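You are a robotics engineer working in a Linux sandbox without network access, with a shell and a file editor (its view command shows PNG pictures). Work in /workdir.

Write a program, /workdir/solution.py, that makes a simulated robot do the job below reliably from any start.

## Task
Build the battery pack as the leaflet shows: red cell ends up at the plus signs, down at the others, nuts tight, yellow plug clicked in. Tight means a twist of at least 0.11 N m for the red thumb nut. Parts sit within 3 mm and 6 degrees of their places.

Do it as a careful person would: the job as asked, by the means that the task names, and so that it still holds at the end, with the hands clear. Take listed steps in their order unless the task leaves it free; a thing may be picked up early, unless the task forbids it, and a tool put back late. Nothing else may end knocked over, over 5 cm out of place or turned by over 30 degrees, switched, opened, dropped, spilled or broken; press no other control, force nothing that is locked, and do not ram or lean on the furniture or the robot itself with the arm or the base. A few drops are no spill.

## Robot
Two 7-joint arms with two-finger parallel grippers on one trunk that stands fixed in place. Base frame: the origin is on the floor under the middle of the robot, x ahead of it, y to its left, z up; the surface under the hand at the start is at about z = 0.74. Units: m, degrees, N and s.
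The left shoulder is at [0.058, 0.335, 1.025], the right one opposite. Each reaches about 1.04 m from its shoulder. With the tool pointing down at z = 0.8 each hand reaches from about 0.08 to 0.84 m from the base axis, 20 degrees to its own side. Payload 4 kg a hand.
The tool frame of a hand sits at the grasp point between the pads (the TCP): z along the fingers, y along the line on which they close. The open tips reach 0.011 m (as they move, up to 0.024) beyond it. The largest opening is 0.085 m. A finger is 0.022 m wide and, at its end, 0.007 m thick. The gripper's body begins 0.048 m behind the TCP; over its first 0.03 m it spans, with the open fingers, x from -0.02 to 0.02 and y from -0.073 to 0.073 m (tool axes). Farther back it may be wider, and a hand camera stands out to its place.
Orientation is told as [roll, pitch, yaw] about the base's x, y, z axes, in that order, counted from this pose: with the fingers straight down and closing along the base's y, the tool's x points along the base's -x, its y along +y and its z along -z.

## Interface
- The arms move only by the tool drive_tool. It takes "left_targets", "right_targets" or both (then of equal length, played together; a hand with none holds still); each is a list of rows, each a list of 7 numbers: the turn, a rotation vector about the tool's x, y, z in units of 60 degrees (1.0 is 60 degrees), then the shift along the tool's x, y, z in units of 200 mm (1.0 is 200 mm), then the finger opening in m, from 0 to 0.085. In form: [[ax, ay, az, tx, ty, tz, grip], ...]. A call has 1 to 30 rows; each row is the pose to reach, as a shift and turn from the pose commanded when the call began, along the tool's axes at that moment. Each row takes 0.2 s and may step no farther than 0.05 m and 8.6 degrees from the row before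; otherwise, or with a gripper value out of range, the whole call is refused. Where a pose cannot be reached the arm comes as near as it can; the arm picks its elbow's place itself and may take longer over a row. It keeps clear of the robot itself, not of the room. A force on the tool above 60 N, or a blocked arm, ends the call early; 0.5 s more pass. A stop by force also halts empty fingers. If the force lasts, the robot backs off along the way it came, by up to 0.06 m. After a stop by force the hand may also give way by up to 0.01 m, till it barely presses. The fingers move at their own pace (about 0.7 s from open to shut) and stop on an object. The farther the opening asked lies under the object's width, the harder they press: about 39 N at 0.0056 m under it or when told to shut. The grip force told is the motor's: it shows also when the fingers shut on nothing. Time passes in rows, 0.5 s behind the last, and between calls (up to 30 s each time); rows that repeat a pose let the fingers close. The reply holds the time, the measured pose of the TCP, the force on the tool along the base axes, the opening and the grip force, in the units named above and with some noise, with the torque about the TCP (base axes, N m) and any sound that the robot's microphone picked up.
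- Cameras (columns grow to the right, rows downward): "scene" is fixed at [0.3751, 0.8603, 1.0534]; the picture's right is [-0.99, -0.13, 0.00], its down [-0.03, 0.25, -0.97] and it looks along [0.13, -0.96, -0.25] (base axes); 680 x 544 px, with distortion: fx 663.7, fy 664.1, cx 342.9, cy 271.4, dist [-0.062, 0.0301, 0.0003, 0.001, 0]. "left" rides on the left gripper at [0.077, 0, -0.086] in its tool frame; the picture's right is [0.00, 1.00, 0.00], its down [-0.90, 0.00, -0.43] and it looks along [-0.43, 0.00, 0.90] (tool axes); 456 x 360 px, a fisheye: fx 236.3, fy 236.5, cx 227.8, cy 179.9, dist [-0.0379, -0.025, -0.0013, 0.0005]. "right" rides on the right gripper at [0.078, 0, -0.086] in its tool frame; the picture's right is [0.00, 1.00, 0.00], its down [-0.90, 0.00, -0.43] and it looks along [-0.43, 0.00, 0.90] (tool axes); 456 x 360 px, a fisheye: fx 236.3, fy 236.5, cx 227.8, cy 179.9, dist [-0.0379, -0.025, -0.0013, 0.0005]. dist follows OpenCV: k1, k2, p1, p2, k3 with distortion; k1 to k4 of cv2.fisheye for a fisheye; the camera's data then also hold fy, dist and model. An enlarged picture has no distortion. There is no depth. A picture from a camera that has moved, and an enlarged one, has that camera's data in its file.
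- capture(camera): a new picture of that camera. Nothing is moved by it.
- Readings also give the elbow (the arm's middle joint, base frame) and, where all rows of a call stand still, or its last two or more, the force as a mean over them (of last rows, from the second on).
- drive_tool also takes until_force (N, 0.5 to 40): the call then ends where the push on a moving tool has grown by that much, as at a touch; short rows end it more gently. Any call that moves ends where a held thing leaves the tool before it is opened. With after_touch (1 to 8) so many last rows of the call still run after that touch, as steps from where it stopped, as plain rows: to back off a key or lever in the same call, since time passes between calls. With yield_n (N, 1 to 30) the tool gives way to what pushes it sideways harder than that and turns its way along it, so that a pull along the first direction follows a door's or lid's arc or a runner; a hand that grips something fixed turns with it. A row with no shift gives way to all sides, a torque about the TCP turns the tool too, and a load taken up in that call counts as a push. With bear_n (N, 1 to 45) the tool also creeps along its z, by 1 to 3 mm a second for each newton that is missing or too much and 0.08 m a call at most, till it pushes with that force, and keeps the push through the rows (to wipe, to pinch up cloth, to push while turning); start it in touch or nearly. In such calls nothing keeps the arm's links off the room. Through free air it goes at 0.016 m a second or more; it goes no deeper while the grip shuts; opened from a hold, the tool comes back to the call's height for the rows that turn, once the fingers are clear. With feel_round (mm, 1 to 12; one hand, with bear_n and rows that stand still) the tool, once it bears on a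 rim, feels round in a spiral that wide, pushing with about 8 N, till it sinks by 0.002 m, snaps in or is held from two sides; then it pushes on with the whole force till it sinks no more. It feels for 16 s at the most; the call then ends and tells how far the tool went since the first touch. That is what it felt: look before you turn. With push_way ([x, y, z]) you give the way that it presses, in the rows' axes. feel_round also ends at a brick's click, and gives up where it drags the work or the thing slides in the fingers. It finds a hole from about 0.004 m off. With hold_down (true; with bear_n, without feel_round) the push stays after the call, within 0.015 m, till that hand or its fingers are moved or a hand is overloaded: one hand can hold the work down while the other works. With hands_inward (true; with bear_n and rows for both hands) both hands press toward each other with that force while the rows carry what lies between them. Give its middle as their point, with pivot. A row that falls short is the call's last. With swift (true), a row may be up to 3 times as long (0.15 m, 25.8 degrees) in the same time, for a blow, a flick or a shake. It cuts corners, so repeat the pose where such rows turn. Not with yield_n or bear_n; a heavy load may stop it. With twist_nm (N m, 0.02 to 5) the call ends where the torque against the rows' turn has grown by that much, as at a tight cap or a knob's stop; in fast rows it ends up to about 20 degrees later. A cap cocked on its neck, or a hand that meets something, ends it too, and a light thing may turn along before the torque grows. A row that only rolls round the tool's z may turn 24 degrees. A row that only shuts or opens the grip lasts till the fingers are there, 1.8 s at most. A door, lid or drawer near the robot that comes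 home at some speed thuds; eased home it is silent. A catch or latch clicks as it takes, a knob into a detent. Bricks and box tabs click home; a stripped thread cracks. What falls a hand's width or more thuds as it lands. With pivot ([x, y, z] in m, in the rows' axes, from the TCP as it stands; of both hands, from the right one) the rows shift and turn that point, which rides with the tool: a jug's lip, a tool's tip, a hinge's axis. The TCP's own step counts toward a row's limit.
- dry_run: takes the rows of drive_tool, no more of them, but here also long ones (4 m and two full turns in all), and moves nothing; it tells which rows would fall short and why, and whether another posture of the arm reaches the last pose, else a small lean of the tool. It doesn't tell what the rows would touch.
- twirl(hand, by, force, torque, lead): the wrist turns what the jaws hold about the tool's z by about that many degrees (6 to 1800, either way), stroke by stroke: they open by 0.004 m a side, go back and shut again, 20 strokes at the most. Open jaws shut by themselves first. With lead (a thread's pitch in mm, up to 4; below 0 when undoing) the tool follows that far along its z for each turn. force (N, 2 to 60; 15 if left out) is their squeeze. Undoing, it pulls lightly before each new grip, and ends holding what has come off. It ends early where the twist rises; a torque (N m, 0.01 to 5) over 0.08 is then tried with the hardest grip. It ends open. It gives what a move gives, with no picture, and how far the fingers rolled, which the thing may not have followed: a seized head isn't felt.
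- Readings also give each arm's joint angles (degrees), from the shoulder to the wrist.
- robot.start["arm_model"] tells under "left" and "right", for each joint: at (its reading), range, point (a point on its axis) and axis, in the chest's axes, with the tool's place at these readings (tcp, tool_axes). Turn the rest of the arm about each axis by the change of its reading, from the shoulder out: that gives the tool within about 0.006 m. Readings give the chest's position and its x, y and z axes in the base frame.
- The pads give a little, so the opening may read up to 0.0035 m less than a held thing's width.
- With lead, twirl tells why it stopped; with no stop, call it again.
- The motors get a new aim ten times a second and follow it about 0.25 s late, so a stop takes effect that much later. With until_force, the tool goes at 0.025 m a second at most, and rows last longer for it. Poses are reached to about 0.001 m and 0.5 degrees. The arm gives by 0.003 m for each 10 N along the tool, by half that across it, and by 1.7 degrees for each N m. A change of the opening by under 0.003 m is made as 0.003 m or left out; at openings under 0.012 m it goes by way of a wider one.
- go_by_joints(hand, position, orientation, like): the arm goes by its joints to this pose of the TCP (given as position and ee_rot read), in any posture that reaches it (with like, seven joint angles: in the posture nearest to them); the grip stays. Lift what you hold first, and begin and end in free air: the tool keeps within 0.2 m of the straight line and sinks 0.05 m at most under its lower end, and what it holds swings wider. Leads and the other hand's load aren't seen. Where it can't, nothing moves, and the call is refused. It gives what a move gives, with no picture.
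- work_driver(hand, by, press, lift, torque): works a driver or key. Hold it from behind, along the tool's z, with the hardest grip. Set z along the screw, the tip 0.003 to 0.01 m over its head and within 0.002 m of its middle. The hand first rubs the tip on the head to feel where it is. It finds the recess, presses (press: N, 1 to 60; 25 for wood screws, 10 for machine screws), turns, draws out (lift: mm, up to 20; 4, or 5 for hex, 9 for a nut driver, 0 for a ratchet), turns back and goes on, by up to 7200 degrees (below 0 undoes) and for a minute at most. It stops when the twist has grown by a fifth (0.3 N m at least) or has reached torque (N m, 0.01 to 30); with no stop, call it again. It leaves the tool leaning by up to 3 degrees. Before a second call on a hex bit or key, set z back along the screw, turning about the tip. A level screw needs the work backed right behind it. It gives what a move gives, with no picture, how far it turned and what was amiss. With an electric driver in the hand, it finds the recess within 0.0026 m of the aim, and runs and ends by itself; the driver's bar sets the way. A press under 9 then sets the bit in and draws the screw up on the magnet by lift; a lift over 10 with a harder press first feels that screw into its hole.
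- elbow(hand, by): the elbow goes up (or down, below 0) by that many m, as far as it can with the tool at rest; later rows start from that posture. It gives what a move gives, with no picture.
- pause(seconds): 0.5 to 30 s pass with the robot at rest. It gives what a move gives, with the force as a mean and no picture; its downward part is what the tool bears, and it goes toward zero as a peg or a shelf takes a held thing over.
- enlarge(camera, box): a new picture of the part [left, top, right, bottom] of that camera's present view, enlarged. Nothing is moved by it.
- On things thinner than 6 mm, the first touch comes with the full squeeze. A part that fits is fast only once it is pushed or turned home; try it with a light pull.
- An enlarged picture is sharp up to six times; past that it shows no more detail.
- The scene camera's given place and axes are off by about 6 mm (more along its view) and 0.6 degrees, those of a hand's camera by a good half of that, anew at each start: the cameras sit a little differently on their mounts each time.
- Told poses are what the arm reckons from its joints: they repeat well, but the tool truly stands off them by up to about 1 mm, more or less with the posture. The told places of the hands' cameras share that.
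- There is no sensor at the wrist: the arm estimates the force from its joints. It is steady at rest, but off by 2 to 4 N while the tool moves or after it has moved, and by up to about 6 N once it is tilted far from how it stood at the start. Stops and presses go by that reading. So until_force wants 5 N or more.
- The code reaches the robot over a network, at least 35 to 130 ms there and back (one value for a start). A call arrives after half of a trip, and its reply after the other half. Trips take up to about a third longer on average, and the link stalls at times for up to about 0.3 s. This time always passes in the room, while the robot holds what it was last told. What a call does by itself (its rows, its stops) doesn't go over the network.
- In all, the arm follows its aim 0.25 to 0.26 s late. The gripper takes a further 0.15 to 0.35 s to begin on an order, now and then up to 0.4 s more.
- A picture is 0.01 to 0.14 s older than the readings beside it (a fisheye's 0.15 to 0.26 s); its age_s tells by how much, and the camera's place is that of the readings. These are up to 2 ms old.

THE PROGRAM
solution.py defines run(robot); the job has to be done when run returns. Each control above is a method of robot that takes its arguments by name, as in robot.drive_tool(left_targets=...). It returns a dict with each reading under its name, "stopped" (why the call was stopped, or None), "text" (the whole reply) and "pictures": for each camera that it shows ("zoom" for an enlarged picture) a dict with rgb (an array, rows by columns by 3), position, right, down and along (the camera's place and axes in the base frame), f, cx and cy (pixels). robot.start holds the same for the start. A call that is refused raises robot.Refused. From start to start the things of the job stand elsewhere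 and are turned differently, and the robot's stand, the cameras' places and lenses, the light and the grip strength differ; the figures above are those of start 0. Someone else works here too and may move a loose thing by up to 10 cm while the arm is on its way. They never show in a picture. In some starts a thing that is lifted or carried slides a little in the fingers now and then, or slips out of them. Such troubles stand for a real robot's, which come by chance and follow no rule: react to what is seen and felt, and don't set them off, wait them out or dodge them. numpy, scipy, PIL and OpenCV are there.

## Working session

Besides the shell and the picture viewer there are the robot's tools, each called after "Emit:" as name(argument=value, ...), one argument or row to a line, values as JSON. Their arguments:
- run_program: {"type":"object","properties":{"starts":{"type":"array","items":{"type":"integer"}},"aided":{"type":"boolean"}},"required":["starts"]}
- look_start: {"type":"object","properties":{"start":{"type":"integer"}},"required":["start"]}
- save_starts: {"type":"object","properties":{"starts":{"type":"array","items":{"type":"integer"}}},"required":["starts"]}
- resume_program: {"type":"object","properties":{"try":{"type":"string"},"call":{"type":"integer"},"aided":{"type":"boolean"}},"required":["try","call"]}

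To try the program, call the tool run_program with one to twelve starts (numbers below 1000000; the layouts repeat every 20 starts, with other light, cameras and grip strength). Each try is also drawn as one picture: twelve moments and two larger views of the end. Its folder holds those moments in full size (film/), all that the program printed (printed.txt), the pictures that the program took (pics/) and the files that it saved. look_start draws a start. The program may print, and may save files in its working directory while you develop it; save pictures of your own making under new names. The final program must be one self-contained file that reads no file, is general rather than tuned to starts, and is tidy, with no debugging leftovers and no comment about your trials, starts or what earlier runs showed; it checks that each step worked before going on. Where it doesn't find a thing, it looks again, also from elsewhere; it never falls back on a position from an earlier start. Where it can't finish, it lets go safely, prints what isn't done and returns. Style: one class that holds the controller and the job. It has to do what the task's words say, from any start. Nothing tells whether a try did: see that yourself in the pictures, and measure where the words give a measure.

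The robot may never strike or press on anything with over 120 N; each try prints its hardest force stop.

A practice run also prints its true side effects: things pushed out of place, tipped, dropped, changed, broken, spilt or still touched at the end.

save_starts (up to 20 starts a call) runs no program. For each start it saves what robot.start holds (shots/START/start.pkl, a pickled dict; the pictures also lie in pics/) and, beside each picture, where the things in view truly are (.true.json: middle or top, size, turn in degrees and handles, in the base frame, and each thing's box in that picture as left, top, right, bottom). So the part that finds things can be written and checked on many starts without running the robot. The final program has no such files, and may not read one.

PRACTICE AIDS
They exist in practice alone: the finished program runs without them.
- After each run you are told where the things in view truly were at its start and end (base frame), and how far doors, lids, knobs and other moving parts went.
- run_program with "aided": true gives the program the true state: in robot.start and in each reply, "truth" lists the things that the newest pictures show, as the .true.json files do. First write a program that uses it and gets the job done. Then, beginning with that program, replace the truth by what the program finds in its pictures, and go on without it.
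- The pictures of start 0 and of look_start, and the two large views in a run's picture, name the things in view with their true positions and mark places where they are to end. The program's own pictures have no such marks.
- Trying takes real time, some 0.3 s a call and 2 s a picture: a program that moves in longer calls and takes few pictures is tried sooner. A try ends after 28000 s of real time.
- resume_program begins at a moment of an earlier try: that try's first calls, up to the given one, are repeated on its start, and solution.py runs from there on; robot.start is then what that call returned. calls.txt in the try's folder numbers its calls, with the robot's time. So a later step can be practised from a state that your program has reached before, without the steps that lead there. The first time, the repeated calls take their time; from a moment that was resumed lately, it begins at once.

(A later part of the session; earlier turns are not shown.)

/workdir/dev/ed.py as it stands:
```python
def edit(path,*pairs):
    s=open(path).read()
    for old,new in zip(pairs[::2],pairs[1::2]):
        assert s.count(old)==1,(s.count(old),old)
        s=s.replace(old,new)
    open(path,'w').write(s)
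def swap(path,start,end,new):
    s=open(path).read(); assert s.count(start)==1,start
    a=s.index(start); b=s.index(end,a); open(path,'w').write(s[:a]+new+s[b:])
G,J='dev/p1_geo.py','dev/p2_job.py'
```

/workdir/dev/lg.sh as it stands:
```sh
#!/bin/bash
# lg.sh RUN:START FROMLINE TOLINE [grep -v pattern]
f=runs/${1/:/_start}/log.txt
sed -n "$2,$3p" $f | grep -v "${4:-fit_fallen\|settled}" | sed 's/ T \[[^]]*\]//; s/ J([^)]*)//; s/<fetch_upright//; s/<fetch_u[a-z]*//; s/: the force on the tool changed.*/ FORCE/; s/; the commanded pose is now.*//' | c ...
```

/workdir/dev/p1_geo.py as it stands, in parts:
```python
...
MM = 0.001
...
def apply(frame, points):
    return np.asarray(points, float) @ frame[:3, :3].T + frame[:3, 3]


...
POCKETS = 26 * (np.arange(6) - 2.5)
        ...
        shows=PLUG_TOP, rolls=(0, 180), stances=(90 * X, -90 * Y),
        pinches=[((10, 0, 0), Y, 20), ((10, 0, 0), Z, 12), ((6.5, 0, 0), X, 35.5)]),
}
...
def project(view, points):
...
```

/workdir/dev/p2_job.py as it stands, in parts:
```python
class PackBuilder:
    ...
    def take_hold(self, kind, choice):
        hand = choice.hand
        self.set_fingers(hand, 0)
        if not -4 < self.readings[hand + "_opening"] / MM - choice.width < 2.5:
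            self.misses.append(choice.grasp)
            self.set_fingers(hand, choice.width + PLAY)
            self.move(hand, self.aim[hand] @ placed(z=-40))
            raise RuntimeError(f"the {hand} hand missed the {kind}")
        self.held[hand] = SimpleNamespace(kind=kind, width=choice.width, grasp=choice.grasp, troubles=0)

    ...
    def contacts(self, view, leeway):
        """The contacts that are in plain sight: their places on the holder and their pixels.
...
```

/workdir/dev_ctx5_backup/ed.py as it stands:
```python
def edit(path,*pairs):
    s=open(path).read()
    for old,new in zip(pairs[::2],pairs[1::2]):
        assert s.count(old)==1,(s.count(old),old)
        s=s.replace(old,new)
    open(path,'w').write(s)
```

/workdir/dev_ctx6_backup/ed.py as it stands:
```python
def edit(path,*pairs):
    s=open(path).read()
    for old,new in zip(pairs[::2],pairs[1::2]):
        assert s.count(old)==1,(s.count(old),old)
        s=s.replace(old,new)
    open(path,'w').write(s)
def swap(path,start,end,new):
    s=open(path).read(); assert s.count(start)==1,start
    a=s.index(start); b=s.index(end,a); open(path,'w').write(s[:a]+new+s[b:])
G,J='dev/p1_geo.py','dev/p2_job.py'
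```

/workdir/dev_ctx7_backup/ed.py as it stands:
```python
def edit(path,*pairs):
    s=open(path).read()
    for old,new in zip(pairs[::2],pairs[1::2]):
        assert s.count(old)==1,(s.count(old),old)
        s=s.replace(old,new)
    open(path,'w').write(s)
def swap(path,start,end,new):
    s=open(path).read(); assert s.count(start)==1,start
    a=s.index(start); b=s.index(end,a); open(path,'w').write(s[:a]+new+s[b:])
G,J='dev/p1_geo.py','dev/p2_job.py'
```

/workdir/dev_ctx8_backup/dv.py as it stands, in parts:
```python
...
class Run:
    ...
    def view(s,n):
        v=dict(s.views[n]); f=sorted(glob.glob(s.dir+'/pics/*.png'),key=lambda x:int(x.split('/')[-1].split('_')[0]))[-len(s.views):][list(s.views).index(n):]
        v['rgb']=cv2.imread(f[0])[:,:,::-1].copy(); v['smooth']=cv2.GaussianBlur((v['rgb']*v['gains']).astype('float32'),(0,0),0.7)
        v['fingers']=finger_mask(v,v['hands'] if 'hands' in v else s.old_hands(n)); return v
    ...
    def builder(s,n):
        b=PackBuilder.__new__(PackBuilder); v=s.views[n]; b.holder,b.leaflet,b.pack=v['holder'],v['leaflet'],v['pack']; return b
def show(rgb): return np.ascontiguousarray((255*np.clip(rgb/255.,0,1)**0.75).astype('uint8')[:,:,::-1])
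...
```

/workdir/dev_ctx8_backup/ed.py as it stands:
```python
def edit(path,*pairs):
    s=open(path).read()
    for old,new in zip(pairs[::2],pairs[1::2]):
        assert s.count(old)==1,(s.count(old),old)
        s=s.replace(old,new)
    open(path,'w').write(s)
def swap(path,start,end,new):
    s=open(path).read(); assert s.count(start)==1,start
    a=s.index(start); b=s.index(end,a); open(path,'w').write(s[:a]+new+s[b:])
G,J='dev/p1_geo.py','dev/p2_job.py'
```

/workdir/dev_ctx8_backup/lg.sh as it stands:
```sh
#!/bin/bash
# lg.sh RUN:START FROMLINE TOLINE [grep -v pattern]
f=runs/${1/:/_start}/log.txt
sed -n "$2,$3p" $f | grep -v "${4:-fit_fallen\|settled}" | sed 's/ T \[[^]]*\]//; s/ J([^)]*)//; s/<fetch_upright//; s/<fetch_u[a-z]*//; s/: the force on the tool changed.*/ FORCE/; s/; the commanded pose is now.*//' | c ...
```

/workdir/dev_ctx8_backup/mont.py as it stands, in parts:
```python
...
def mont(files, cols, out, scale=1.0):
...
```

```bash
cd /workdir && bash dev/lg.sh 021:815 655 810 | cut -c1-200
```

```text
   fit pick plug [515] x1 q 0.93 [581.86 128.38 746.48 | -0.2 0.3 -84.9] d [-0.25 -0.06 0.20 | -0.3 0.0 -0.1]
516 t1196 close_on<pick<fetch l 6 [580.2 143.4 786.2] [0.2, 0.1, -84.7] F [0.3, 0.7, 2.0] o26.4 
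517 t1197 settle<close_on<pick<fetch l 2 [580.4 143.1 786.8] [0.2, 0.1, -84.8] F [0.3, 0.7, 1.9] o26.4 
518 t1199 close_on<pick<fetch l 6 [581.  142.4 767. ] [-0.2, 0.0, -85.1] F [0.0, -0.4, 1.6] o26.4 
519 t1200 set_fingers<take_hold<close_on<pic l 1 [581.  142.4 766.9] [-0.1, 0.0, -85.1] F [0.0, -0.4, 1.6] o16.1 
520 t1202 lift<pick<fetch l 4 [580.9 142.1 792.2] [-0.2, 0.1, -85.1] F [1.2, 0.2, -0.3] o16.1 
521 t1206 travel l 19 [419.3 -14.9 809.8] [-0.2, -45.0, -92.8] F [0.7, 3.2, 0.4] o16.1 
   fit measure_held plug [522] x1 q 0.93 [417.85 -41.22 805.42 | -36.7 -35.5 -88.1] d [1.04 -0.08 -1.74 | 0.2 -0.8 -0.8]
   held [15.54 -0.08 -21.74 | 0.2 -0.8 -0.8]
523 t1209 travel r 13 [413.4 -91.7 893.5] [0.5, 29.2, -93.2] F [0.0, -0.2, -1.3] o37.9 
524 t1211 fetch_upright r 5 [415.2 -75.4 863.5] [0.9, 29.2, -92.9] F [0.0, 1.0, 0.0] o37.9 
   fit fetch_upright plug [525] x1 q 0.92 [418.18 -39.91 804.70 | -35.6 -34.6 -88.2] d [-1.44 0.24 0.46 | 0.2 1.3 0.1]
526 t1212 settle r 2 [416.5 -67.9 850.3] [0.8, 30.6, -92.6] F [0.3, 0.1, -0.7] o37.9 
527 t1214 fetch_upright r 6 [417. -57. 831.] [0.9, 30.6, -92.5] F [-1.7, -1.0, -0.2] o37.9 
528 t1215 set_fingers<take_hold r 1 [416.8 -57.1 831. ] [0.8, 30.6, -92.5] F [-1.9, -0.8, 0.0] o19.9 
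529 t1216 set_fingers<let_go l 1 [419.5 -14.7 809.8] [-0.2, -45.0, -92.7] F [1.1, 3.3, 0.3] o26.0 
530 t1223 travel<park l 30 [380.9 431.5 999.6] [-0.1, 0.1, 120.0] F [-0.4, 1.4, 1.4] o25.6 
531 t1224 travel<park l 2 [379.7 428.9 999.5] [-0.1, 0.1, 120.0] F [0.0, 2.7, 1.2] o25.6 
532 t1229 travel<line_up r 30 [ 411.4 -145.9  823.3] [-7.8, -15.3, 114.4] F [1.0, 2.5, -1.1] o0.0 ['stopped in row 25 (right hand): the held thing left the tool
533 t1230 travel<line_up r 0 [ 411.3 -145.6  823. ] [-8.0, -15.3, 114.5] F [1.7, 0.7, -0.5] o0.0 
PRINT Trouble: the plug slipped out of the right hand.
534 t1236 travel<park<search<fetch r 25 [ 379.6 -430.4  999.7] [-0.2, 0.0, -119.9] F [0.7, 1.5, -0.3] o0.0 
535 t1240 travel<search<fetch l 15 [ 457.4   -6.8 1023.1] [0.1, -0.1, 89.9] F [0.7, 0.5, 0.8] o26.0 
   spot plug 536 ['[446.17 -98.20 746.47 | 0.0 0.0 111.7]']
537 t1242 travel<look<examine<search<fetch<f l 9 [ 454.7 -122.4  869.4] [0.0, 0.3, 110.0] F [0.8, 0.5, 0.6] o85.2 
   spot plug 538 ['[445.01 -95.18 746.47 | 0.0 0.0 107.7]']
540 t1244 travel<look<examine<search<fetch<f l 7 [430.  -54.  869.6] [-0.1, 0.1, 110.0] F [2.0, 0.0, 2.2] o85.2 
543 t1264 travel<free_spot<relay<fetch<fetch l 19 [443.9 -39.3 983.5] [-0.2, 0.1, 0.2] F [1.5, -0.1, -1.1] o85.2 
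PICK plug [441.52 -88.48 746.45 | 0.0 0.0 -64.0] left cost 67.6 [6.50 -9.40 20.20 | 31.3 31.3 -86.0]
545 t1271 travel<pick<relay<fetch l 30 [436.9 -92.3 903.3] [-16.2, 32.0, 177.3] F [-0.4, 1.3, 2.7] o45.1 
546 t1274 travel<pick<relay<fetch l 9 [436.2 -98.2 816.8] [-0.3, 40.1, -154.3] F [-1.0, 1.9, 3.6] o45.1 
   fit pick plug [547] x7 q 0.64 [442.54 -88.19 748.13 | 9.0 -16.5 -62.5] d [0.19 1.04 1.68 | 15.6 -8.7 1.0]
548 t1276 close_on<pick<relay<fetch l 6 [436.  -94.8 788.5] [11.4, 39.3, -146.9] F [0.0, 1.9, 3.1] o45.1 
549 t1277 settle<close_on<pick<relay<fetch<f l 2 [435.7 -95.2 789.6] [11.4, 39.2, -146.9] F [0.2, 1.7, 2.4] o45.1 
550 t1278 close_on<pick<relay<fetch l 6 [435.7 -95.1 768.9] [11.3, 39.3, -146.9] F [-0.9, 1.5, 3.8] o45.1 
551 t1280 set_fingers<take_hold<close_on<pic l 1 [435.3 -95.5 769.5] [11.5, 39.5, -146.9] F [-3.3, 2.0, 5.7] o38.9 
552 t1282 set_fingers<take_hold<close_on<pic l 1 [435.3 -95.4 769.1] [11.5, 39.5, -146.9] F [-1.6, 1.0, 3.0] o45.6 
553 t1283 take_hold<close_on<pick<relay<fetc l 2 [ 410.6 -102.1  799.5] [11.6, 39.5, -146.8] F [0.2, 1.0, 1.3] o45.6 
PRINT Trouble: the left hand missed the plug.
554 t1290 travel<search<fetch l 28 [ 462.6   83.6 1024. ] [-0.3, 0.0, 90.0] F [-0.6, 0.3, -0.3] o45.6 
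   spot plug 555 ['[445.87 -97.99 746.47 | 0.0 0.0 111.0]']
556 t1292 travel<look<examine<search<fetch<f l 11 [ 436.3 -121.7  869.9] [-0.1, 0.1, 70.3] F [1.2, 0.3, 0.9] o85.2 
   spot plug 557 ['[446.75 -94.54 746.47 | 0.0 0.0 110.5]']
559 t1295 travel<look<examine<search<fetch<f l 7 [461.6 -53.  869.3] [0.0, 0.0, 69.8] F [0.5, 1.8, 2.4] o85.2 
562 t1309 travel<free_spot<relay<fetch<fetch l 14 [443.9 -39.3 983.8] [0.0, 0.1, 0.0] F [-0.8, 2.1, 2.2] o85.2 
PICK plug [442.57 -87.55 748.81 | -5.0 -8.0 -64.2] left cost 72.6 [9.66 -1.65 20.05 | 26.3 -12.6 86.3]
564 t1312 travel<pick<relay<fetch l 12 [443.9 -93.8 820. ] [0.1, -24.9, 25.6] F [-0.5, 1.9, 1.6] o45.1 
   fit pick plug [565] x1 q 0.83 [442.58 -87.59 748.93 | 7.7 -14.7 -62.4] d [0.06 -0.00 0.12 | 13.7 1.0 0.4]
566 t1314 close_on<pick<relay<fetch l 6 [444.5 -94.3 790.2] [1.3, -25.0, 25.7] F [0.7, 2.8, 1.5] o45.1 
567 t1315 settle<close_on<pick<relay<fetch<f l 2 [444.5 -94.1 790.3] [1.2, -25.0, 25.7] F [0.6, 2.8, 1.5] o45.1 
568 t1317 close_on<pick<relay<fetch l 6 [444.3 -94.4 770.8] [1.1, -25.0, 25.7] F [1.5, 2.6, 3.1] o45.1 
569 t1319 set_fingers<take_hold<close_on<pic l 1 [444.3 -95.8 771.8] [0.6, -24.9, 25.9] F [2.3, 0.7, 3.7] o39.1 
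570 t1320 set_fingers<take_hold<close_on<pic l 1 [443.9 -94.3 770.8] [1.1, -25.0, 25.7] F [1.2, 3.2, 3.9] o45.6 
571 t1321 take_hold<close_on<pick<relay<fetc l 2 [ 429.1 -101.9  806. ] [1.1, -24.9, 25.7] F [1.0, -0.5, 1.0] o45.6 
PRINT Trouble: the left hand missed the plug.
572 t1326 travel<search<fetch l 18 [ 425.3  -49.7 1023.6] [-0.2, -0.3, 89.9] F [1.7, 1.1, 0.3] o45.6 
   spot plug 573 ['[445.97 -96.90 746.47 | 0.0 0.0 110.0]']
574 t1328 travel<look<examine<search<fetch<f l 10 [ 461.3 -116.3  869.3] [0.0, 0.2, 130.0] F [-0.4, 3.0, 2.5] o85.2 
   spot plug 575 ['[444.49 -95.35 746.47 | 0.0 0.0 105.3]']
577 t1330 travel<look<examine<search<fetch<f l 7 [415.3 -61.9 868.8] [0.0, 0.2, 130.0] F [-0.5, 2.6, 1.2] o85.2 
580 t1352 travel<free_spot<relay<fetch<fetch l 22 [443.9 -38.9 983.7] [0.0, -0.1, 0.1] F [0.7, 0.1, -0.5] o85.2 
PICK plug [441.24 -87.90 746.44 | 0.0 0.0 -64.2] left cost 76.2 [6.50 -13.86 17.71 | 42.9 42.9 -82.4]
582 t1359 travel<pick<relay<fetch l 30 [433.6 -90.4 906.3] [-30.3, 36.4, 161.5] F [-0.3, 3.7, 1.5] o45.1 
583 t1361 travel<pick<relay<fetch l 11 [431.2 -99.2 813.9] [0.0, 55.1, -154.4] F [-0.5, 1.2, 2.6] o45.1 
   fit pick plug [584] x1 q 0.83 [442.08 -87.59 748.43 | 6.0 -12.5 -63.7] d [0.09 0.89 1.99 | 11.1 -7.0 0.3]
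585 t1363 close_on<pick<relay<fetch l 6 [432.6 -99.5 785.9] [0.0, 55.2, -154.4] F [-1.3, 1.3, 4.2] o45.1 
586 t1364 settle<close_on<pick<relay<fetch<f l 2 [432.5 -99.6 786.4] [0.1, 55.1, -154.4] F [-1.2, 1.3, 4.2] o45.1 
587 t1366 close_on<pick<relay<fetch l 6 [432.3 -99.5 767. ] [0.2, 55.2, -154.7] F [-2.6, 2.2, 5.8] o45.1 
588 t1367 set_fingers<take_hold<close_on<pic l 1 [ 432.1 -100.   767.5] [0.2, 54.7, -154.9] F [-1.7, 0.8, 5.2] o39.1 
589 t1368 set_fingers<take_hold<close_on<pic l 1 [432.5 -99.  767.1] [0.3, 54.8, -154.2] F [-2.6, 3.3, 5.3] o45.6 
590 t1369 take_hold<close_on<pick<relay<fetc l 2 [ 402.9 -113.2  789.1] [0.2, 54.7, -154.5] F [-2.2, 1.7, 0.5] o45.6 
PRINT Trouble: the left hand missed the plug.
591 t1377 travel<search<fetch l 30 [ 436.2  130.5 1023.5] [0.0, 0.1, 89.8] F [0.2, 0.2, 2.4] o45.6 
   spot plug 592 []
593 t1379 travel<search<fetch l 9 [ 427.8  361.1 1023.2] [-0.1, 0.1, 89.8] F [3.1, -0.3, 0.9] o45.6 
   spot plug 594 ['[438.89 542.35 746.31 | -0.0 0.0 -4.1]']
595 t1382 travel<look<examine<search<fetch<f l 10 [423.  523.4 869.6] [0.1, 0.3, 50.0] F [1.1, 1.3, 1.3] o85.2 
```

```bash
cd /workdir && cat dev/t_v.py; cat dev/exp_many.py; ls runs/021_start815 runs/021_start815/film
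```

```text
import sys; sys.path.insert(0,'dev')
from dv import *
ims=[]
for a in sys.argv[2:]:
    run,n=a.rsplit(':',1); n=int(n); r=Run(run); F=[f for f in r.fits if n in f[2]]; v=r.view(n)
    if F: f=max(F,key=lambda f:f[-1][1]); ims.append(overlay(v,f[3],f[-1][0],'%s %s q%.2f'%(a,f[0],f[-1][1])))
    else: ims.append(show(v['rgb']*v['gains'])); cv2.putText(ims[-1],a,(4,16),0,0.5,(0,255,255),1)
mont(ims,min(4,len(ims)),'dev/m.png',float(sys.argv[1]))

# forced drops (practice only) + truth log
import random
NAMES = {'cell': 'green cell', 'frame': 'grey cell frame', 'link': 'copper link', 'cover': 'blue pack cover', 'nut': 'red thumb nut', 'plug': 'yellow arming plug'}
P_DROP, GO_ON = {'cell': .6, 'frame': .8, 'link': .8, 'cover': .8, 'nut': 1, 'plug': 1}, True
Dev0 = Dev
class Dev(Dev0):
    fuse = None; kind = None; known = set()
    def arm(s, longest=430):
        s.fuse = None
        if random.random() < s.left_drops:
            s.which = random.choice(['left', 'right']) if s.kind in TAKING_GRIPS else None
            s.fuse = random.uniform(20, 135) if s.which == 'right' else random.uniform(30, longest if s.which is None or longest > 400 else 80)
        s.left_drops -= 1
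    def complete(s, kind, seat):
        s.kind = kind; s.left_drops = P_DROP[kind]; s.arm()
        ok = super().complete(kind, seat); s.fuse = None
        if not ok: log('FAILED', kind); _print('FAILED', kind); s.attempt(s.recover, True)
        return ok or (GO_ON and kind != 'cell')
    def tell(s, r):
        for t in r.get('truth') or []:
            key = (t['name'], *[round(c * 200) for c in t['centre']], round(t.get('tilt', 0) / 8))
            if key not in s.known and t['name'] == NAMES.get(s.kind) and not any(s.held.values()):
                log('   TRUE', t['name'], (apply(inverse(s.holder), t['centre']) / MM).round(), 'yaw', round(t['yaw'] - heading(s.holder)), 'tilt', t.get('tilt'), t.get('foot_top_z'))
            s.known.add(key)
    def call(s, control, **a):
        h = 'left' if 'left_targets' in a else 'right'
        if control == 'drive_tool' and 'bear_n' not in a and s.held[h] and s.fuse is not None and s.which in (None, h) and not all(s.held.values()):
            rows = a[h + '_targets']; inv = inverse(s.held[h].grasp)
            at = lambda r: inverse(s.holder) @ s.aim[h] @ pose(np.array(r[3:6]) * .2, turn(np.array(r[:3]) * 60)) @ inv
            P = np.array([at(r)[:3, 3] for r in [[0] * 7] + rows]) / MM; way = np.cumsum(np.linalg.norm(np.diff(P, axis=0), axis=1))
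            if s.fuse < way[-1]:
                k = max(int(np.searchsorted(way, s.fuse)) - 1, 0); s.fuse = None; rows = [list(r) for r in (rows + [rows[-1]] * 4)[:min(k + 4, 30)]]
                for r in rows[k:]: r[6] = (s.held[h].width + 6) * MM
                log('DROP', s.held[h].kind, h, fmt(at(rows[min(k + 1, 29)])))
                super().call(control, **{h + '_targets': rows})
                r = super().call(control, **{h + '_targets': [[0] * 7] * 6}); held = s.held[h]; s.held[h] = None
                s.tell(super().call('capture', camera='scene')); s.views[s.n] = {'gains': 1, 'hands': []}; s.held[h] = held
                s.arm(190); return {**r, 'stopped': 'dropped'}
            s.fuse -= way[-1]
        r = super().call(control, **a); s.tell(r)
        return r
VARIATIONS = VARIATIONS[:8]
_loud = print
def print(*a, **k):
    if 'file' in k or not a[0].startswith('Trouble'): return _loud(*a, **k)
    _print('PRINT', *a, file=LOG)

P_DROP = {'frame': 3, 'cover': 2, 'plug': 4}
Dev.steps = lambda s: [x for x in PackBuilder.steps(s) if x[0] in P_DROP]
runs/021_start815:
calls.txt
dev.pkl
film
film.png
log.txt
pics
printed.txt
solution.py

runs/021_start815/film:
00_0s.png
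01_53s.png
02_109s.png
03_175s.png
04_278s.png
05_429s.png
06_653s.png
07_890s.png
08_1177s.png
09_1464s.png
10_1830s.png
11_2222s.png
```

```bash
cd /workdir && grep -h "X, 3\|X, 39" dev_ctx8_backup/p1_geo.py dev_ctx7_backup/p1_geo.py; for f in runs/019_*/log.txt runs/020_*/log.txt runs/021_*/log.txt; do awk -v f=$f '/^PICK/{k=$2; p=$0} /set_fingers<take_hold<close_on/{ if(k=="plug"){ match($0,/ o[0-9.]+/); o=substr($0,RSTART+2,RLENGTH-2); if (o+0>27 && o+0<44) print f, o, substr(p,1,140)} }' $f; done | cut -c6-200
```

```text
        pinches=[((10, 0, 0), Y, 20), ((10, 0, 0), Z, 12), ((7.5, 0, 0), X, 39)]),
        pinches=[((10, 0, 0), Y, 20), ((10, 0, 0), Z, 12), ((7.5, 0, 0), X, 39)]),
019_start601/log.txt 38.8 PICK plug [470.85 165.20 746.14 | 0.0 0.0 173.0] right cost 22.0 [7.50 0.00 18.13 | 0.0 0.0 90.0]
019_start604/log.txt 32.4 PICK plug [406.08 -22.52 749.82 | -21.4 -20.6 80.1] left cost 28.9 [7.89 4.33 20.68 | -9.1 10.9 90.3]
019_start604/log.txt 39.1 PICK plug [406.07 -20.73 750.25 | -20.0 -19.3 79.3] left cost 30.8 [7.96 4.73 20.59 | -10.3 12.4 90.3]
019_start615/log.txt 33.3 PICK plug [445.02 17.35 750.68 | 39.5 102.7 102.9] left cost 66.3 [7.51 13.49 -16.34 | -107.2 107.3 33.9]
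019_start615/log.txt 32.9 PICK plug [444.71 21.48 750.67 | -47.5 -95.6 95.6] right cost 56.8 [7.51 -13.48 16.35 | 27.4 -27.4 87.0]
019_start615/log.txt 32.9 PICK plug [445.12 26.04 750.68 | 53.6 89.3 89.4] right cost 53.7 [7.50 13.49 -16.35 | -107.3 107.3 33.8]
019_start615/log.txt 33.3 PICK plug [445.80 30.24 750.68 | -59.5 -82.7 82.8] right cost 40.6 [7.50 -13.48 16.36 | 27.4 -27.4 86.9]
020_start702/log.txt 39.1 PICK plug [487.84 -139.80 750.31 | 87.6 24.0 24.0] left cost 81.4 [6.50 16.21 -14.91 | -107.3 107.3 33.8]
020_start702/log.txt 39.1 PICK plug [487.06 -140.56 750.31 | -86.3 -29.9 29.9] left cost 82.1 [6.50 -16.20 14.92 | 27.4 -27.4 87.0]
020_start702/log.txt 39.1 PICK plug [487.79 -140.45 750.31 | 87.2 26.3 26.3] left cost 122.4 [6.51 16.22 -14.91 | -107.2 107.3 33.8]
020_start702/log.txt 39.1 PICK plug [488.89 -140.63 750.31 | 86.5 29.0 29.0] left cost 158.5 [6.50 16.22 -14.90 | -107.3 107.3 33.9]
020_start702/log.txt 39.1 PICK plug [490.17 -140.01 752.20 | 78.5 15.8 44.9] left cost 82.6 [9.93 16.22 -13.75 | -83.6 111.2 40.5]
020_start702/log.txt 39.1 PICK plug [489.12 -139.46 750.31 | 84.8 35.6 35.6] left cost 94.1 [6.52 18.70 -11.18 | -97.5 97.6 45.5]
020_start705/log.txt 33.5 PICK plug [531.66 -16.94 752.07 | -41.7 -100.8 100.9] right cost 79.4 [6.50 -16.20 14.92 | 27.4 -27.4 87.0]
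020_start705/log.txt 32.8 PICK plug [532.66 -50.78 752.07 | 62.0 -79.5 -79.5] left cost 41.3 [6.50 13.71 16.67 | -27.4 -27.4 -86.9]
020_start708/log.txt 32.6 PICK plug [473.38 36.03 749.57 | 85.1 -34.5 -34.5] left cost 56.2 [6.51 13.72 -16.66 | -107.2 107.3 33.9]
020_start708/log.txt 38.8 PICK plug [430.90 -37.11 745.57 | 0.0 0.0 84.9] left cost 25.3 [6.50 0.00 18.51 | 0.0 0.0 90.0]
020_start710/log.txt 38.4 PICK plug [434.99 -20.62 750.57 | 34.7 106.6 106.6] left cost 107.7 [6.51 22.01 -1.02 | -87.3 -87.2 -55.6]
020_start710/log.txt 38.4 PICK plug [434.84 -20.73 750.57 | -34.9 -106.4 106.4] left cost 111.4 [6.50 -22.01 1.03 | 50.5 50.5 -79.3]
020_start710/log.txt 33.2 PICK plug [440.62 28.58 750.57 | -67.0 -72.6 72.7] left cost 49.3 [6.50 -13.70 16.67 | 27.4 -27.4 86.9]
020_start710/log.txt 32.4 PICK plug [462.19 -79.58 746.27 | 56.6 1.2 4.8] right cost 39.1 [6.85 6.15 20.61 | -13.7 -12.4 -90.2]
020_start710/log.txt 33.2 PICK plug [455.11 -40.17 750.57 | 34.6 106.7 106.7] left cost 53.2 [6.50 13.71 -16.66 | -107.3 107.3 33.8]
020_start713/log.txt 39.3 PICK plug [430.72 -167.57 752.81 | -85.9 2.5 -29.7] right cost 65.0 [10.27 -14.24 -15.72 | 86.2 116.7 -33.4]
020_start713/log.txt 39.3 PICK plug [428.86 -168.48 749.66 | 88.5 -19.4 -19.4] right cost 78.5 [6.50 16.21 14.92 | -27.4 -27.4 -86.9]
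020_start713/log.txt 38.0 PICK plug [432.69 -168.15 753.58 | -85.1 1.5 -32.3] right cost 88.3 [11.80 -17.11 -11.92 | 74.4 105.8 -42.4]
020_start713/log.txt 38.9 PICK plug [433.93 -168.44 751.22 | -83.8 0.8 -33.3] right cost 104.2 [11.93 -16.74 -9.21 | 81.4 117.3 -35.0]
020_start717/log.txt 38.8 PICK plug [501.06 4.19 750.36 | 21.8 115.6 115.6] right cost 40.7 [6.51 13.71 -16.67 | -107.2 107.3 33.8]
020_start717/log.txt 32.8 PICK plug [487.15 -15.17 750.37 | -45.2 97.7 -97.8] left cost 40.7 [6.50 -13.72 -16.65 | 107.2 107.2 -33.9]
021_start803/log.txt 32.5 PICK plug [434.97 -177.56 750.52 | -49.1 -94.0 94.1] left cost 43.2 [6.51 -13.69 16.68 | 27.4 -27.4 87.0]
021_start804/log.txt 38.9 PICK plug [399.33 -37.85 746.40 | -0.0 -0.0 -107.2] left cost 43.5 [6.50 -9.40 20.20 | 31.3 31.3 -86.0]
021_start804/log.txt 38.9 PICK plug [399.84 -36.73 746.40 | -0.0 -0.0 -106.8] left cost 48.0 [6.50 -13.86 17.71 | 42.9 42.9 -82.4]
021_start804/log.txt 39.2 PICK plug [399.93 -36.32 746.40 | -0.0 -0.0 -106.3] left cost 52.1 [6.50 -1.39 21.01 | 19.6 19.6 -88.4]
021_start804/log.txt 38.9 PICK plug [400.18 -35.53 746.40 | -0.0 -0.0 -106.0] right cost 53.3 [6.50 -1.39 21.01 | 19.6 -19.6 88.4]
021_start804/log.txt 34.0 PICK plug [400.44 -33.75 746.41 | -0.0 -0.0 -105.5] left cost 83.9 [6.50 -9.40 20.20 | 31.3 31.3 -86.0]
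021_start815/log.txt 38.9 PICK plug [441.52 -88.48 746.45 | 0.0 0.0 -64.0] left cost 67.6 [6.50 -9.40 20.20 | 31.3 31.3 -86.0]
021_start815/log.txt 39.1 PICK plug [442.57 -87.55 748.81 | -5.0 -8.0 -64.2] left cost 72.6 [9.66 -1.65 20.05 | 26.3 -12.6 86.3]
021_start815/log.txt 39.1 PICK plug [441.24 -87.90 746.44 | 0.0 0.0 -64.2] left cost 76.2 [6.50 -13.86 17.71 | 42.9 42.9 -82.4]
021_start815/log.txt 38.9 PICK plug [441.73 -88.39 746.45 | 0.0 0.0 -67.8] left cost 65.3 [6.50 -1.03 22.01 | 19.6 19.6 -88.4]
```

```bash
cd /workdir && export OMP_NUM_THREADS=1 && python3 dev/t_v.py 0.8 021:815:538 021:815:539 021:815:542 021:815:547 021:815:565 021:815:584 && echo ok
```

```text
ok
```

View /workdir/dev/m.png

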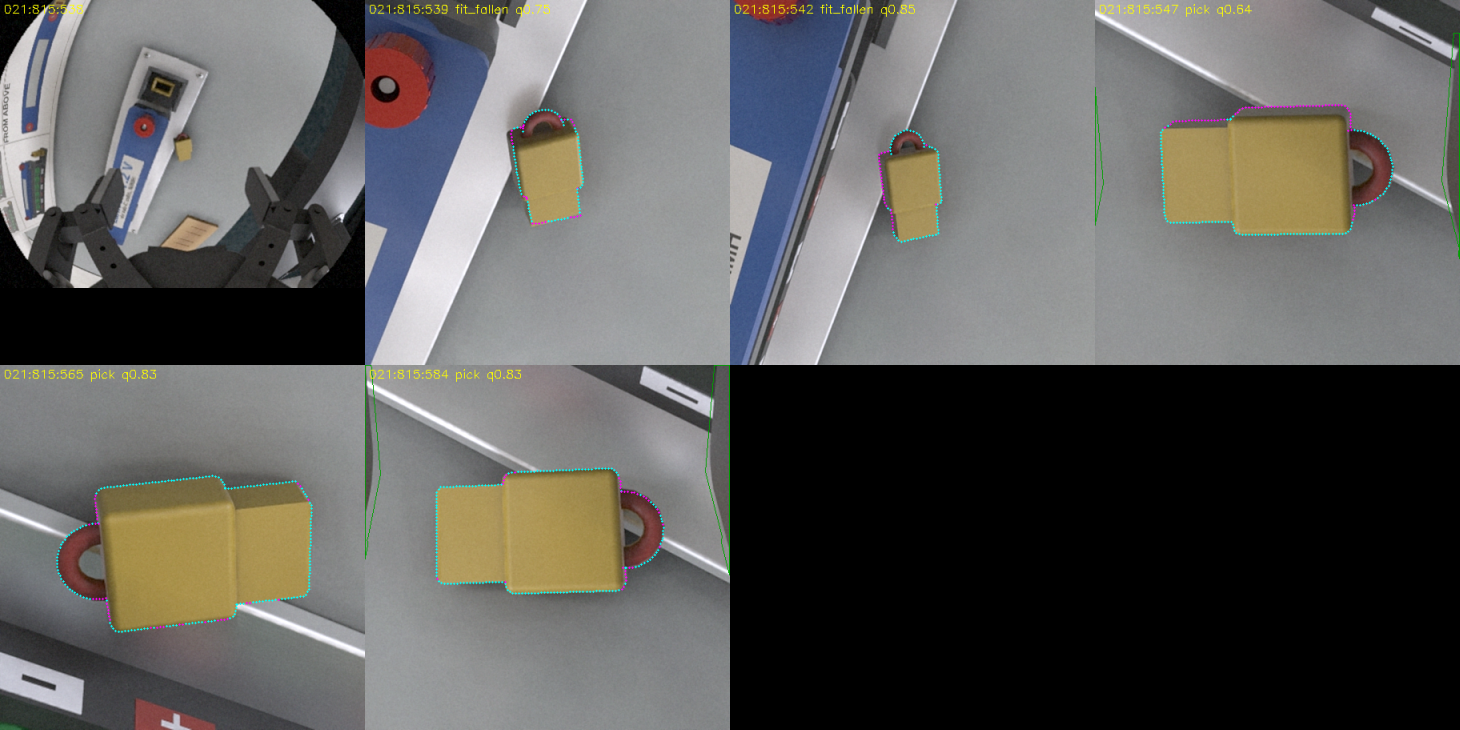

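```bash
cd /workdir && python3 - <<'E'
import sys; sys.path.insert(0,'dev')
from ed import *
edit(G,'((6.5, 0, 0), X, 35.5)','((6.5, 0, 0), X, 36)')
edit(J,'if not -4 < self.readings[hand + "_opening"] / MM - choice.width < 2.5:','if not -4 < self.readings[hand + "_opening"] / MM - choice.width < max(2.5, choice.width / 9):')
E
cat runs/01[4578]_*/printed.txt runs/021_*/printed.txt | grep slipped | sort | uniq -c; ls runs | cut -c1-3 | uniq -c | tail -10; grep -n "CAL\|PRINT" runs/021_start801/log.txt | head; grep -h "^CAL" runs/021_*/log.txt | cut -c1-60
```

```text
     13 Trouble: the cell slipped out of the left hand.
      1 Trouble: the cover slipped out of the right hand.
      2 Trouble: the frame slipped out of the right hand.
      4 Trouble: the link slipped out of the right hand.
      3 Trouble: the nut slipped out of the left hand.
      3 Trouble: the plug slipped out of the left hand.
      4 Trouble: the plug slipped out of the right hand.
      4 011
     12 012
      2 013
     12 014
      1 015
      1 017
     12 018
     12 019
     12 020
     12 021
16:CAL right [1.58 -0.10 9.52 | 0.3 -0.1 0.2] holder [471.14 0.69 740.92 | -0.0 -0.0 -94.6] [1.07 1.08 1.16]
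17:PRINT Trouble: the right camera couldn't be calibrated.
30:CAL right [2.73 -0.53 10.24 | 0.2 -0.3 0.0] holder [470.99 0.60 739.94 | -0.0 -0.0 -94.7] [0.95 0.97 1.04]
41:CAL left [-4.15 -3.39 -5.98 | -0.1 -0.1 0.3] holder [470.67 0.17 739.67 | -0.0 -0.0 -94.5] [0.88 0.9  1.  ]
422:PRINT Trouble: the link is no longer where it was.
696:PRINT The pack is built.
CAL right [1.58 -0.10 9.52 | 0.3 -0.1 0.2] holder [471.14 0.
CAL right [2.73 -0.53 10.24 | 0.2 -0.3 0.0] holder [470.99 0
CAL left [-4.15 -3.39 -5.98 | -0.1 -0.1 0.3] holder [470.67 
CAL right [1.44 0.07 -1.71 | 0.4 -0.2 0.2] holder [503.16 -9
CAL left [1.04 -2.77 -1.20 | -0.1 -0.0 -0.1] holder [503.02 
CAL right [-3.12 -3.57 -0.12 | -0.4 0.0 -0.2] holder [451.94
CAL left [-0.79 -0.54 -1.07 | -0.1 -0.1 0.2] holder [452.22 
CAL right [-0.97 0.49 0.69 | 0.1 0.2 -0.2] holder [581.72 61
CAL left [1.86 -3.78 5.69 | -0.3 -0.1 0.3] holder [582.26 62
CAL right [4.18 -0.75 -7.50 | 0.1 -0.0 0.4] holder [577.91 -
CAL left [7.11 2.38 1.96 | -0.1 0.2 -0.1] holder [576.37 -8.
CAL right [0.04 -0.85 0.16 | 0.1 -0.0 -0.0] holder [543.71 -
CAL left [-0.67 -1.38 1.91 | 0.1 0.4 -0.0] holder [543.62 -7
CAL right [2.72 -3.18 4.88 | -0.3 0.0 0.0] holder [714.37 -3
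CAL left [0.41 0.76 -1.62 | 0.1 0.3 -0.0] holder [713.58 -33
CAL right [4.42 -1.99 1.45 | -0.1 -0.4 -0.1] holder [679.99 
CAL left [-1.03 -2.79 -3.10 | -0.2 0.2 -0.5] holder [680.29 
CAL right [3.84 -0.55 -2.29 | 0.0 0.2 0.3] holder [489.84 -5
CAL left [0.67 -3.85 3.94 | -0.2 0.1 -0.0] holder [489.99 -5
CAL right [1.08 0.03 -7.14 | -0.2 -0.1 0.1] holder [641.39 -
CAL left [-0.83 -1.02 1.11 | -0.1 -0.1 -0.1] holder [640.26 
CAL right [-2.06 -1.19 9.06 | 0.1 -0.3 0.1] holder [497.52 -
CAL left [-1.30 2.24 -2.07 | -0.0 -0.1 0.5] holder [497.11 -
CAL right [2.35 -3.48 3.01 | 0.1 0.4 -0.1] holder [523.08 -1
CAL left [2.89 -1.67 1.34 | 0.1 0.2 -0.2] holder [522.84 -14
```

```bash
cd /workdir && cat dev/t_cal2.py; cat dev/dv.py | head -50
```

```text
# replay the first calibration view with the holder guess displaced; check the matched contacts are the true ones
import sys,re; sys.path.insert(0,'dev')
from dv import *
rng=np.random.default_rng(0); bad=0; cnt=[]; tot=0
for d in sorted(glob.glob('runs/01[489]_*')+glob.glob('runs/02*')):
    run=d[5:8]+':'+d[14:]; r=Run(run)
    if not r.states: continue
    for hand in SIDES:
        if run in('020:709','020:718') and hand=='left': continue
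        ns=[n for n,v in r.views.items() if v.get('hand')==hand and v.get('model')!='fisheye']
        caps=[n for n,v in r.views.items() if v.get('hand')==hand and v.get('model')=='fisheye' and n<ns[5]]
        n=min(k for k in ns if k>max(caps)); v=r.view(n); b=r.builder(n); H=b.holder
        ref=b.contacts(v,28); cnt.append(len(ref))
        P=MM*np.c_[POCKETS,np.zeros(6),np.full(6,10)]; e=project(v,apply(H,P)); ax=(e[-1]-e[0])/130
        al=lambda c:np.mean([(px-project(v,apply(H,p)))@ax/(ax@ax) for p,px in c]) if c else 0
        if abs(al(ref))>12: print('ALIAS',run,hand,al(ref))
        for k in range(4):
            b.holder=H@placed(rng.uniform(-15,15),rng.uniform(-5,5)); c=b.contacts(v,28); tot+=1
            if abs(al(c))>12: bad+=1; print('alias',run,hand,al(c))
print(np.bincount(cnt),bad,tot)
import sys,glob,pickle,cv2,numpy as np
sys.path.insert(0,'dev')
from mont import mont
exec(open('dev/p1_geo.py').read()+open('dev/p2_job.py').read())
np.set_printoptions(precision=2,suppress=True,linewidth=200)
def fmt(T): return '[%s | %s]' % (' '.join('%.2f' % v for v in T[:3, 3] / MM), ' '.join('%.1f' % v for v in rotation_of(T[:3, :3])))
class Run:
    def __init__(s,r):
        s.dir=glob.glob('runs/'+r.replace(':','_start')+('' if ':' in r else '*'))[0]; s.views,s.fits,s.states=pickle.load(open(s.dir+'/dev.pkl','rb'))
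    def view(s,n):
        v=dict(s.views[n]); f=sorted(glob.glob(s.dir+'/pics/*.png'),key=lambda x:int(x.split('/')[-1].split('_')[0]))[-len(s.views):][list(s.views).index(n):]
        v['rgb']=cv2.imread(f[0])[:,:,::-1].copy(); v['smooth']=cv2.GaussianBlur((v['rgb']*v['gains']).astype('float32'),(0,0),0.7)
        v['fingers']=finger_mask(v,v['hands'] if 'hands' in v else s.old_hands(n)); return v
    def old_hands(s,n):
        import re
        H={}
        for l in open(s.dir+'/log.txt'):
            m=re.match(r'(\d+) t\d+ \S+ (\w) \d+ \[(.*?)\] \[(.*?)\] F .* o([\d.]+) j4',l)
            if m and int(m[1])<=n: H[m[2]]=(pose(np.array(m[3].split(),float)*MM,Rotation.from_euler('xyz',eval(m[4]),degrees=True).as_matrix()@DOWN),float(m[5]))
        return list(H.values())
    def builder(s,n):
        b=PackBuilder.__new__(PackBuilder); v=s.views[n]; b.holder,b.leaflet,b.pack=v['holder'],v['leaflet'],v['pack']; return b
def show(rgb): return np.ascontiguousarray((255*np.clip(rgb/255.,0,1)**0.75).astype('uint8')[:,:,::-1])
def overlay(v,shape,T,text=''):
    im=show(v['rgb']*v['gains'])
    for P,N,c in outline(v,shape,T):
        px=project(v,apply(T,P)); e,ok=find_edges(v,px,N,c,3); good=ok&(np.abs(((px-e)*N).sum(1))<1.3)
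        for q,g in zip(px,good): cv2.circle(im,tuple(np.round(q).astype(int)),1,(255,255,0) if g else (255,0,255),-1)
    cv2.drawContours(im,cv2.findContours(v['fingers'],cv2.RETR_LIST,cv2.CHAIN_APPROX_SIMPLE)[0],-1,(0,160,0),1)
    cv2.putText(im,text,(4,16),0,0.5,(0,255,255),1); return im
if __name__=='__main__':
    r=Run(sys.argv[1]); ims=[]
    for n in map(int,sys.argv[2:]):
        F=[f for f in r.fits if n in f[2]]; v=r.view(n)
        if F:
            f=max(F,key=lambda f:f[-1][1]); ims.append(overlay(v,f[3],f[-1][0],'%d %s %s q%.2f'%(n,f[0],f[1],f[-1][1])))
        else:
            ims.append(show(v['rgb']*v['gains'])); cv2.putText(ims[-1],str(n),(4,16),0,0.5,(0,255,255),1)
    mont(ims,min(4,len(ims)),'dev/m.png',0.9)
```

```bash
cd /workdir && export OMP_NUM_THREADS=1 && bash dev/lg.sh 021:801 1 18 | cut -c1-150; cat > dev/t_cal3.py <<'E'
import sys; sys.path.insert(0,'dev')
from dv import *
r=Run(sys.argv[1]); ims=[]
ns=[n for n,v in r.views.items() if v.get('model')!='fisheye'][1:10]
for n in ns:
    v=r.view(n); b=r.builder(n); c=b.contacts(v,12); c2=b.contacts(v,28); im=show(v['rgb']*v['gains'])
    for x in POCKETS: cv2.circle(im,tuple(project(v,apply(b.holder,MM*np.array([x,0,10]))).astype(int)),3,(0,255,0),-1)
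    for p,px in c2: cv2.circle(im,tuple(px.astype(int)),3,(255,0,255),-1)
    cv2.putText(im,'%d %d %d'%(n,len(c),len(c2)),(4,16),0,0.6,(0,255,255),1); ims.append(im)
mont(ims,5,'dev/m.png',0.6)
E
python3 dev/t_cal3.py 021:801
```

```text
1 t5 travel<park l 20 [380.  429.9 999.6] [0.0, 0.2, 119.9] F [-1.5, 0.8, -0.5] o85.3 
2 t6 unwind l 0 [380.1 430.  999.7] [0.0, 0.2, 119.9] F [-0.9, 2.3, 0.4] o85.3 
3 t11 travel<park r 20 [ 380.1 -429.8  999.8] [-0.1, -0.1, -119.8] F [1.3, 1.9, 2.8] o85.3 
4 t12 unwind r 0 [ 380.1 -429.8 1000. ] [0.0, -0.1, -119.9] F [1.3, 1.4, 2.6] o85.3 
5 t17 travel<find_holder r 22 [ 460.4  -30.2 1030.7] [0.1, -15.3, -0.3] F [0.0, -0.8, 0.3] o85.3 
7 t19 travel<study_front r 6 [414.5   2.7 980.9] [0.2, -26.9, -4.0] F [0.7, -0.3, 1.7] o85.3 
10 t25 travel<calibrate r 20 [468.6 -32.7 964.3] [0.1, -0.1, -95.9] F [0.3, 1.1, 2.1] o85.3 
13 t27 travel<calibrate r 7 [471.7  -3.4 859.3] [0.1, 0.0, -95.9] F [0.7, 0.2, 1.4] o85.3 
15 t30 travel<calibrate r 8 [462.3 -93.1 858.4] [0.1, 0.0, -95.9] F [1.2, 1.8, 1.0] o85.3 
17 t32 travel<calibrate r 8 [426.3 -47.5 859.9] [19.6, 2.2, -95.9] F [0.0, 0.1, 1.7] o85.3 
19 t37 travel<calibrate r 20 [423.1 -37.  868.9] [0.1, 0.0, 174.1] F [0.1, 1.3, 2.4] o85.3 
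21 t39 travel<calibrate r 7 [431.7  42.4 868.5] [0.1, 0.0, 174.1] F [-0.7, 1.1, 3.2] o85.3 
23 t41 travel<calibrate r 8 [389.6   3.  846.1] [-2.3, 19.8, 173.5] F [0.1, -0.4, 0.8] o85.3 
25 t45 travel<calibrate r 14 [409.   36.5 868.7] [0.0, 0.0, 128.9] F [-0.4, 1.2, 1.6] o85.3 
27 t48 travel<calibrate r 12 [510.1  42.6 870. ] [-0.1, 0.1, 85.6] F [-0.6, 0.7, 0.7] o85.3 
CAL right [1.58 -0.10 9.52 | 0.3 -0.1 0.2] holder [471.14 0.69 740.92 | -0.0 -0.0 -94.6] [1.07 1.08 1.16]
PRINT Trouble: the right camera couldn't be calibrated.
29 t55 travel<find_holder r 30 [464.5  -7.2 985.4] [10.5, -1.3, -82.5] F [-0.6, 0.5, 0.8] o85.3 
```

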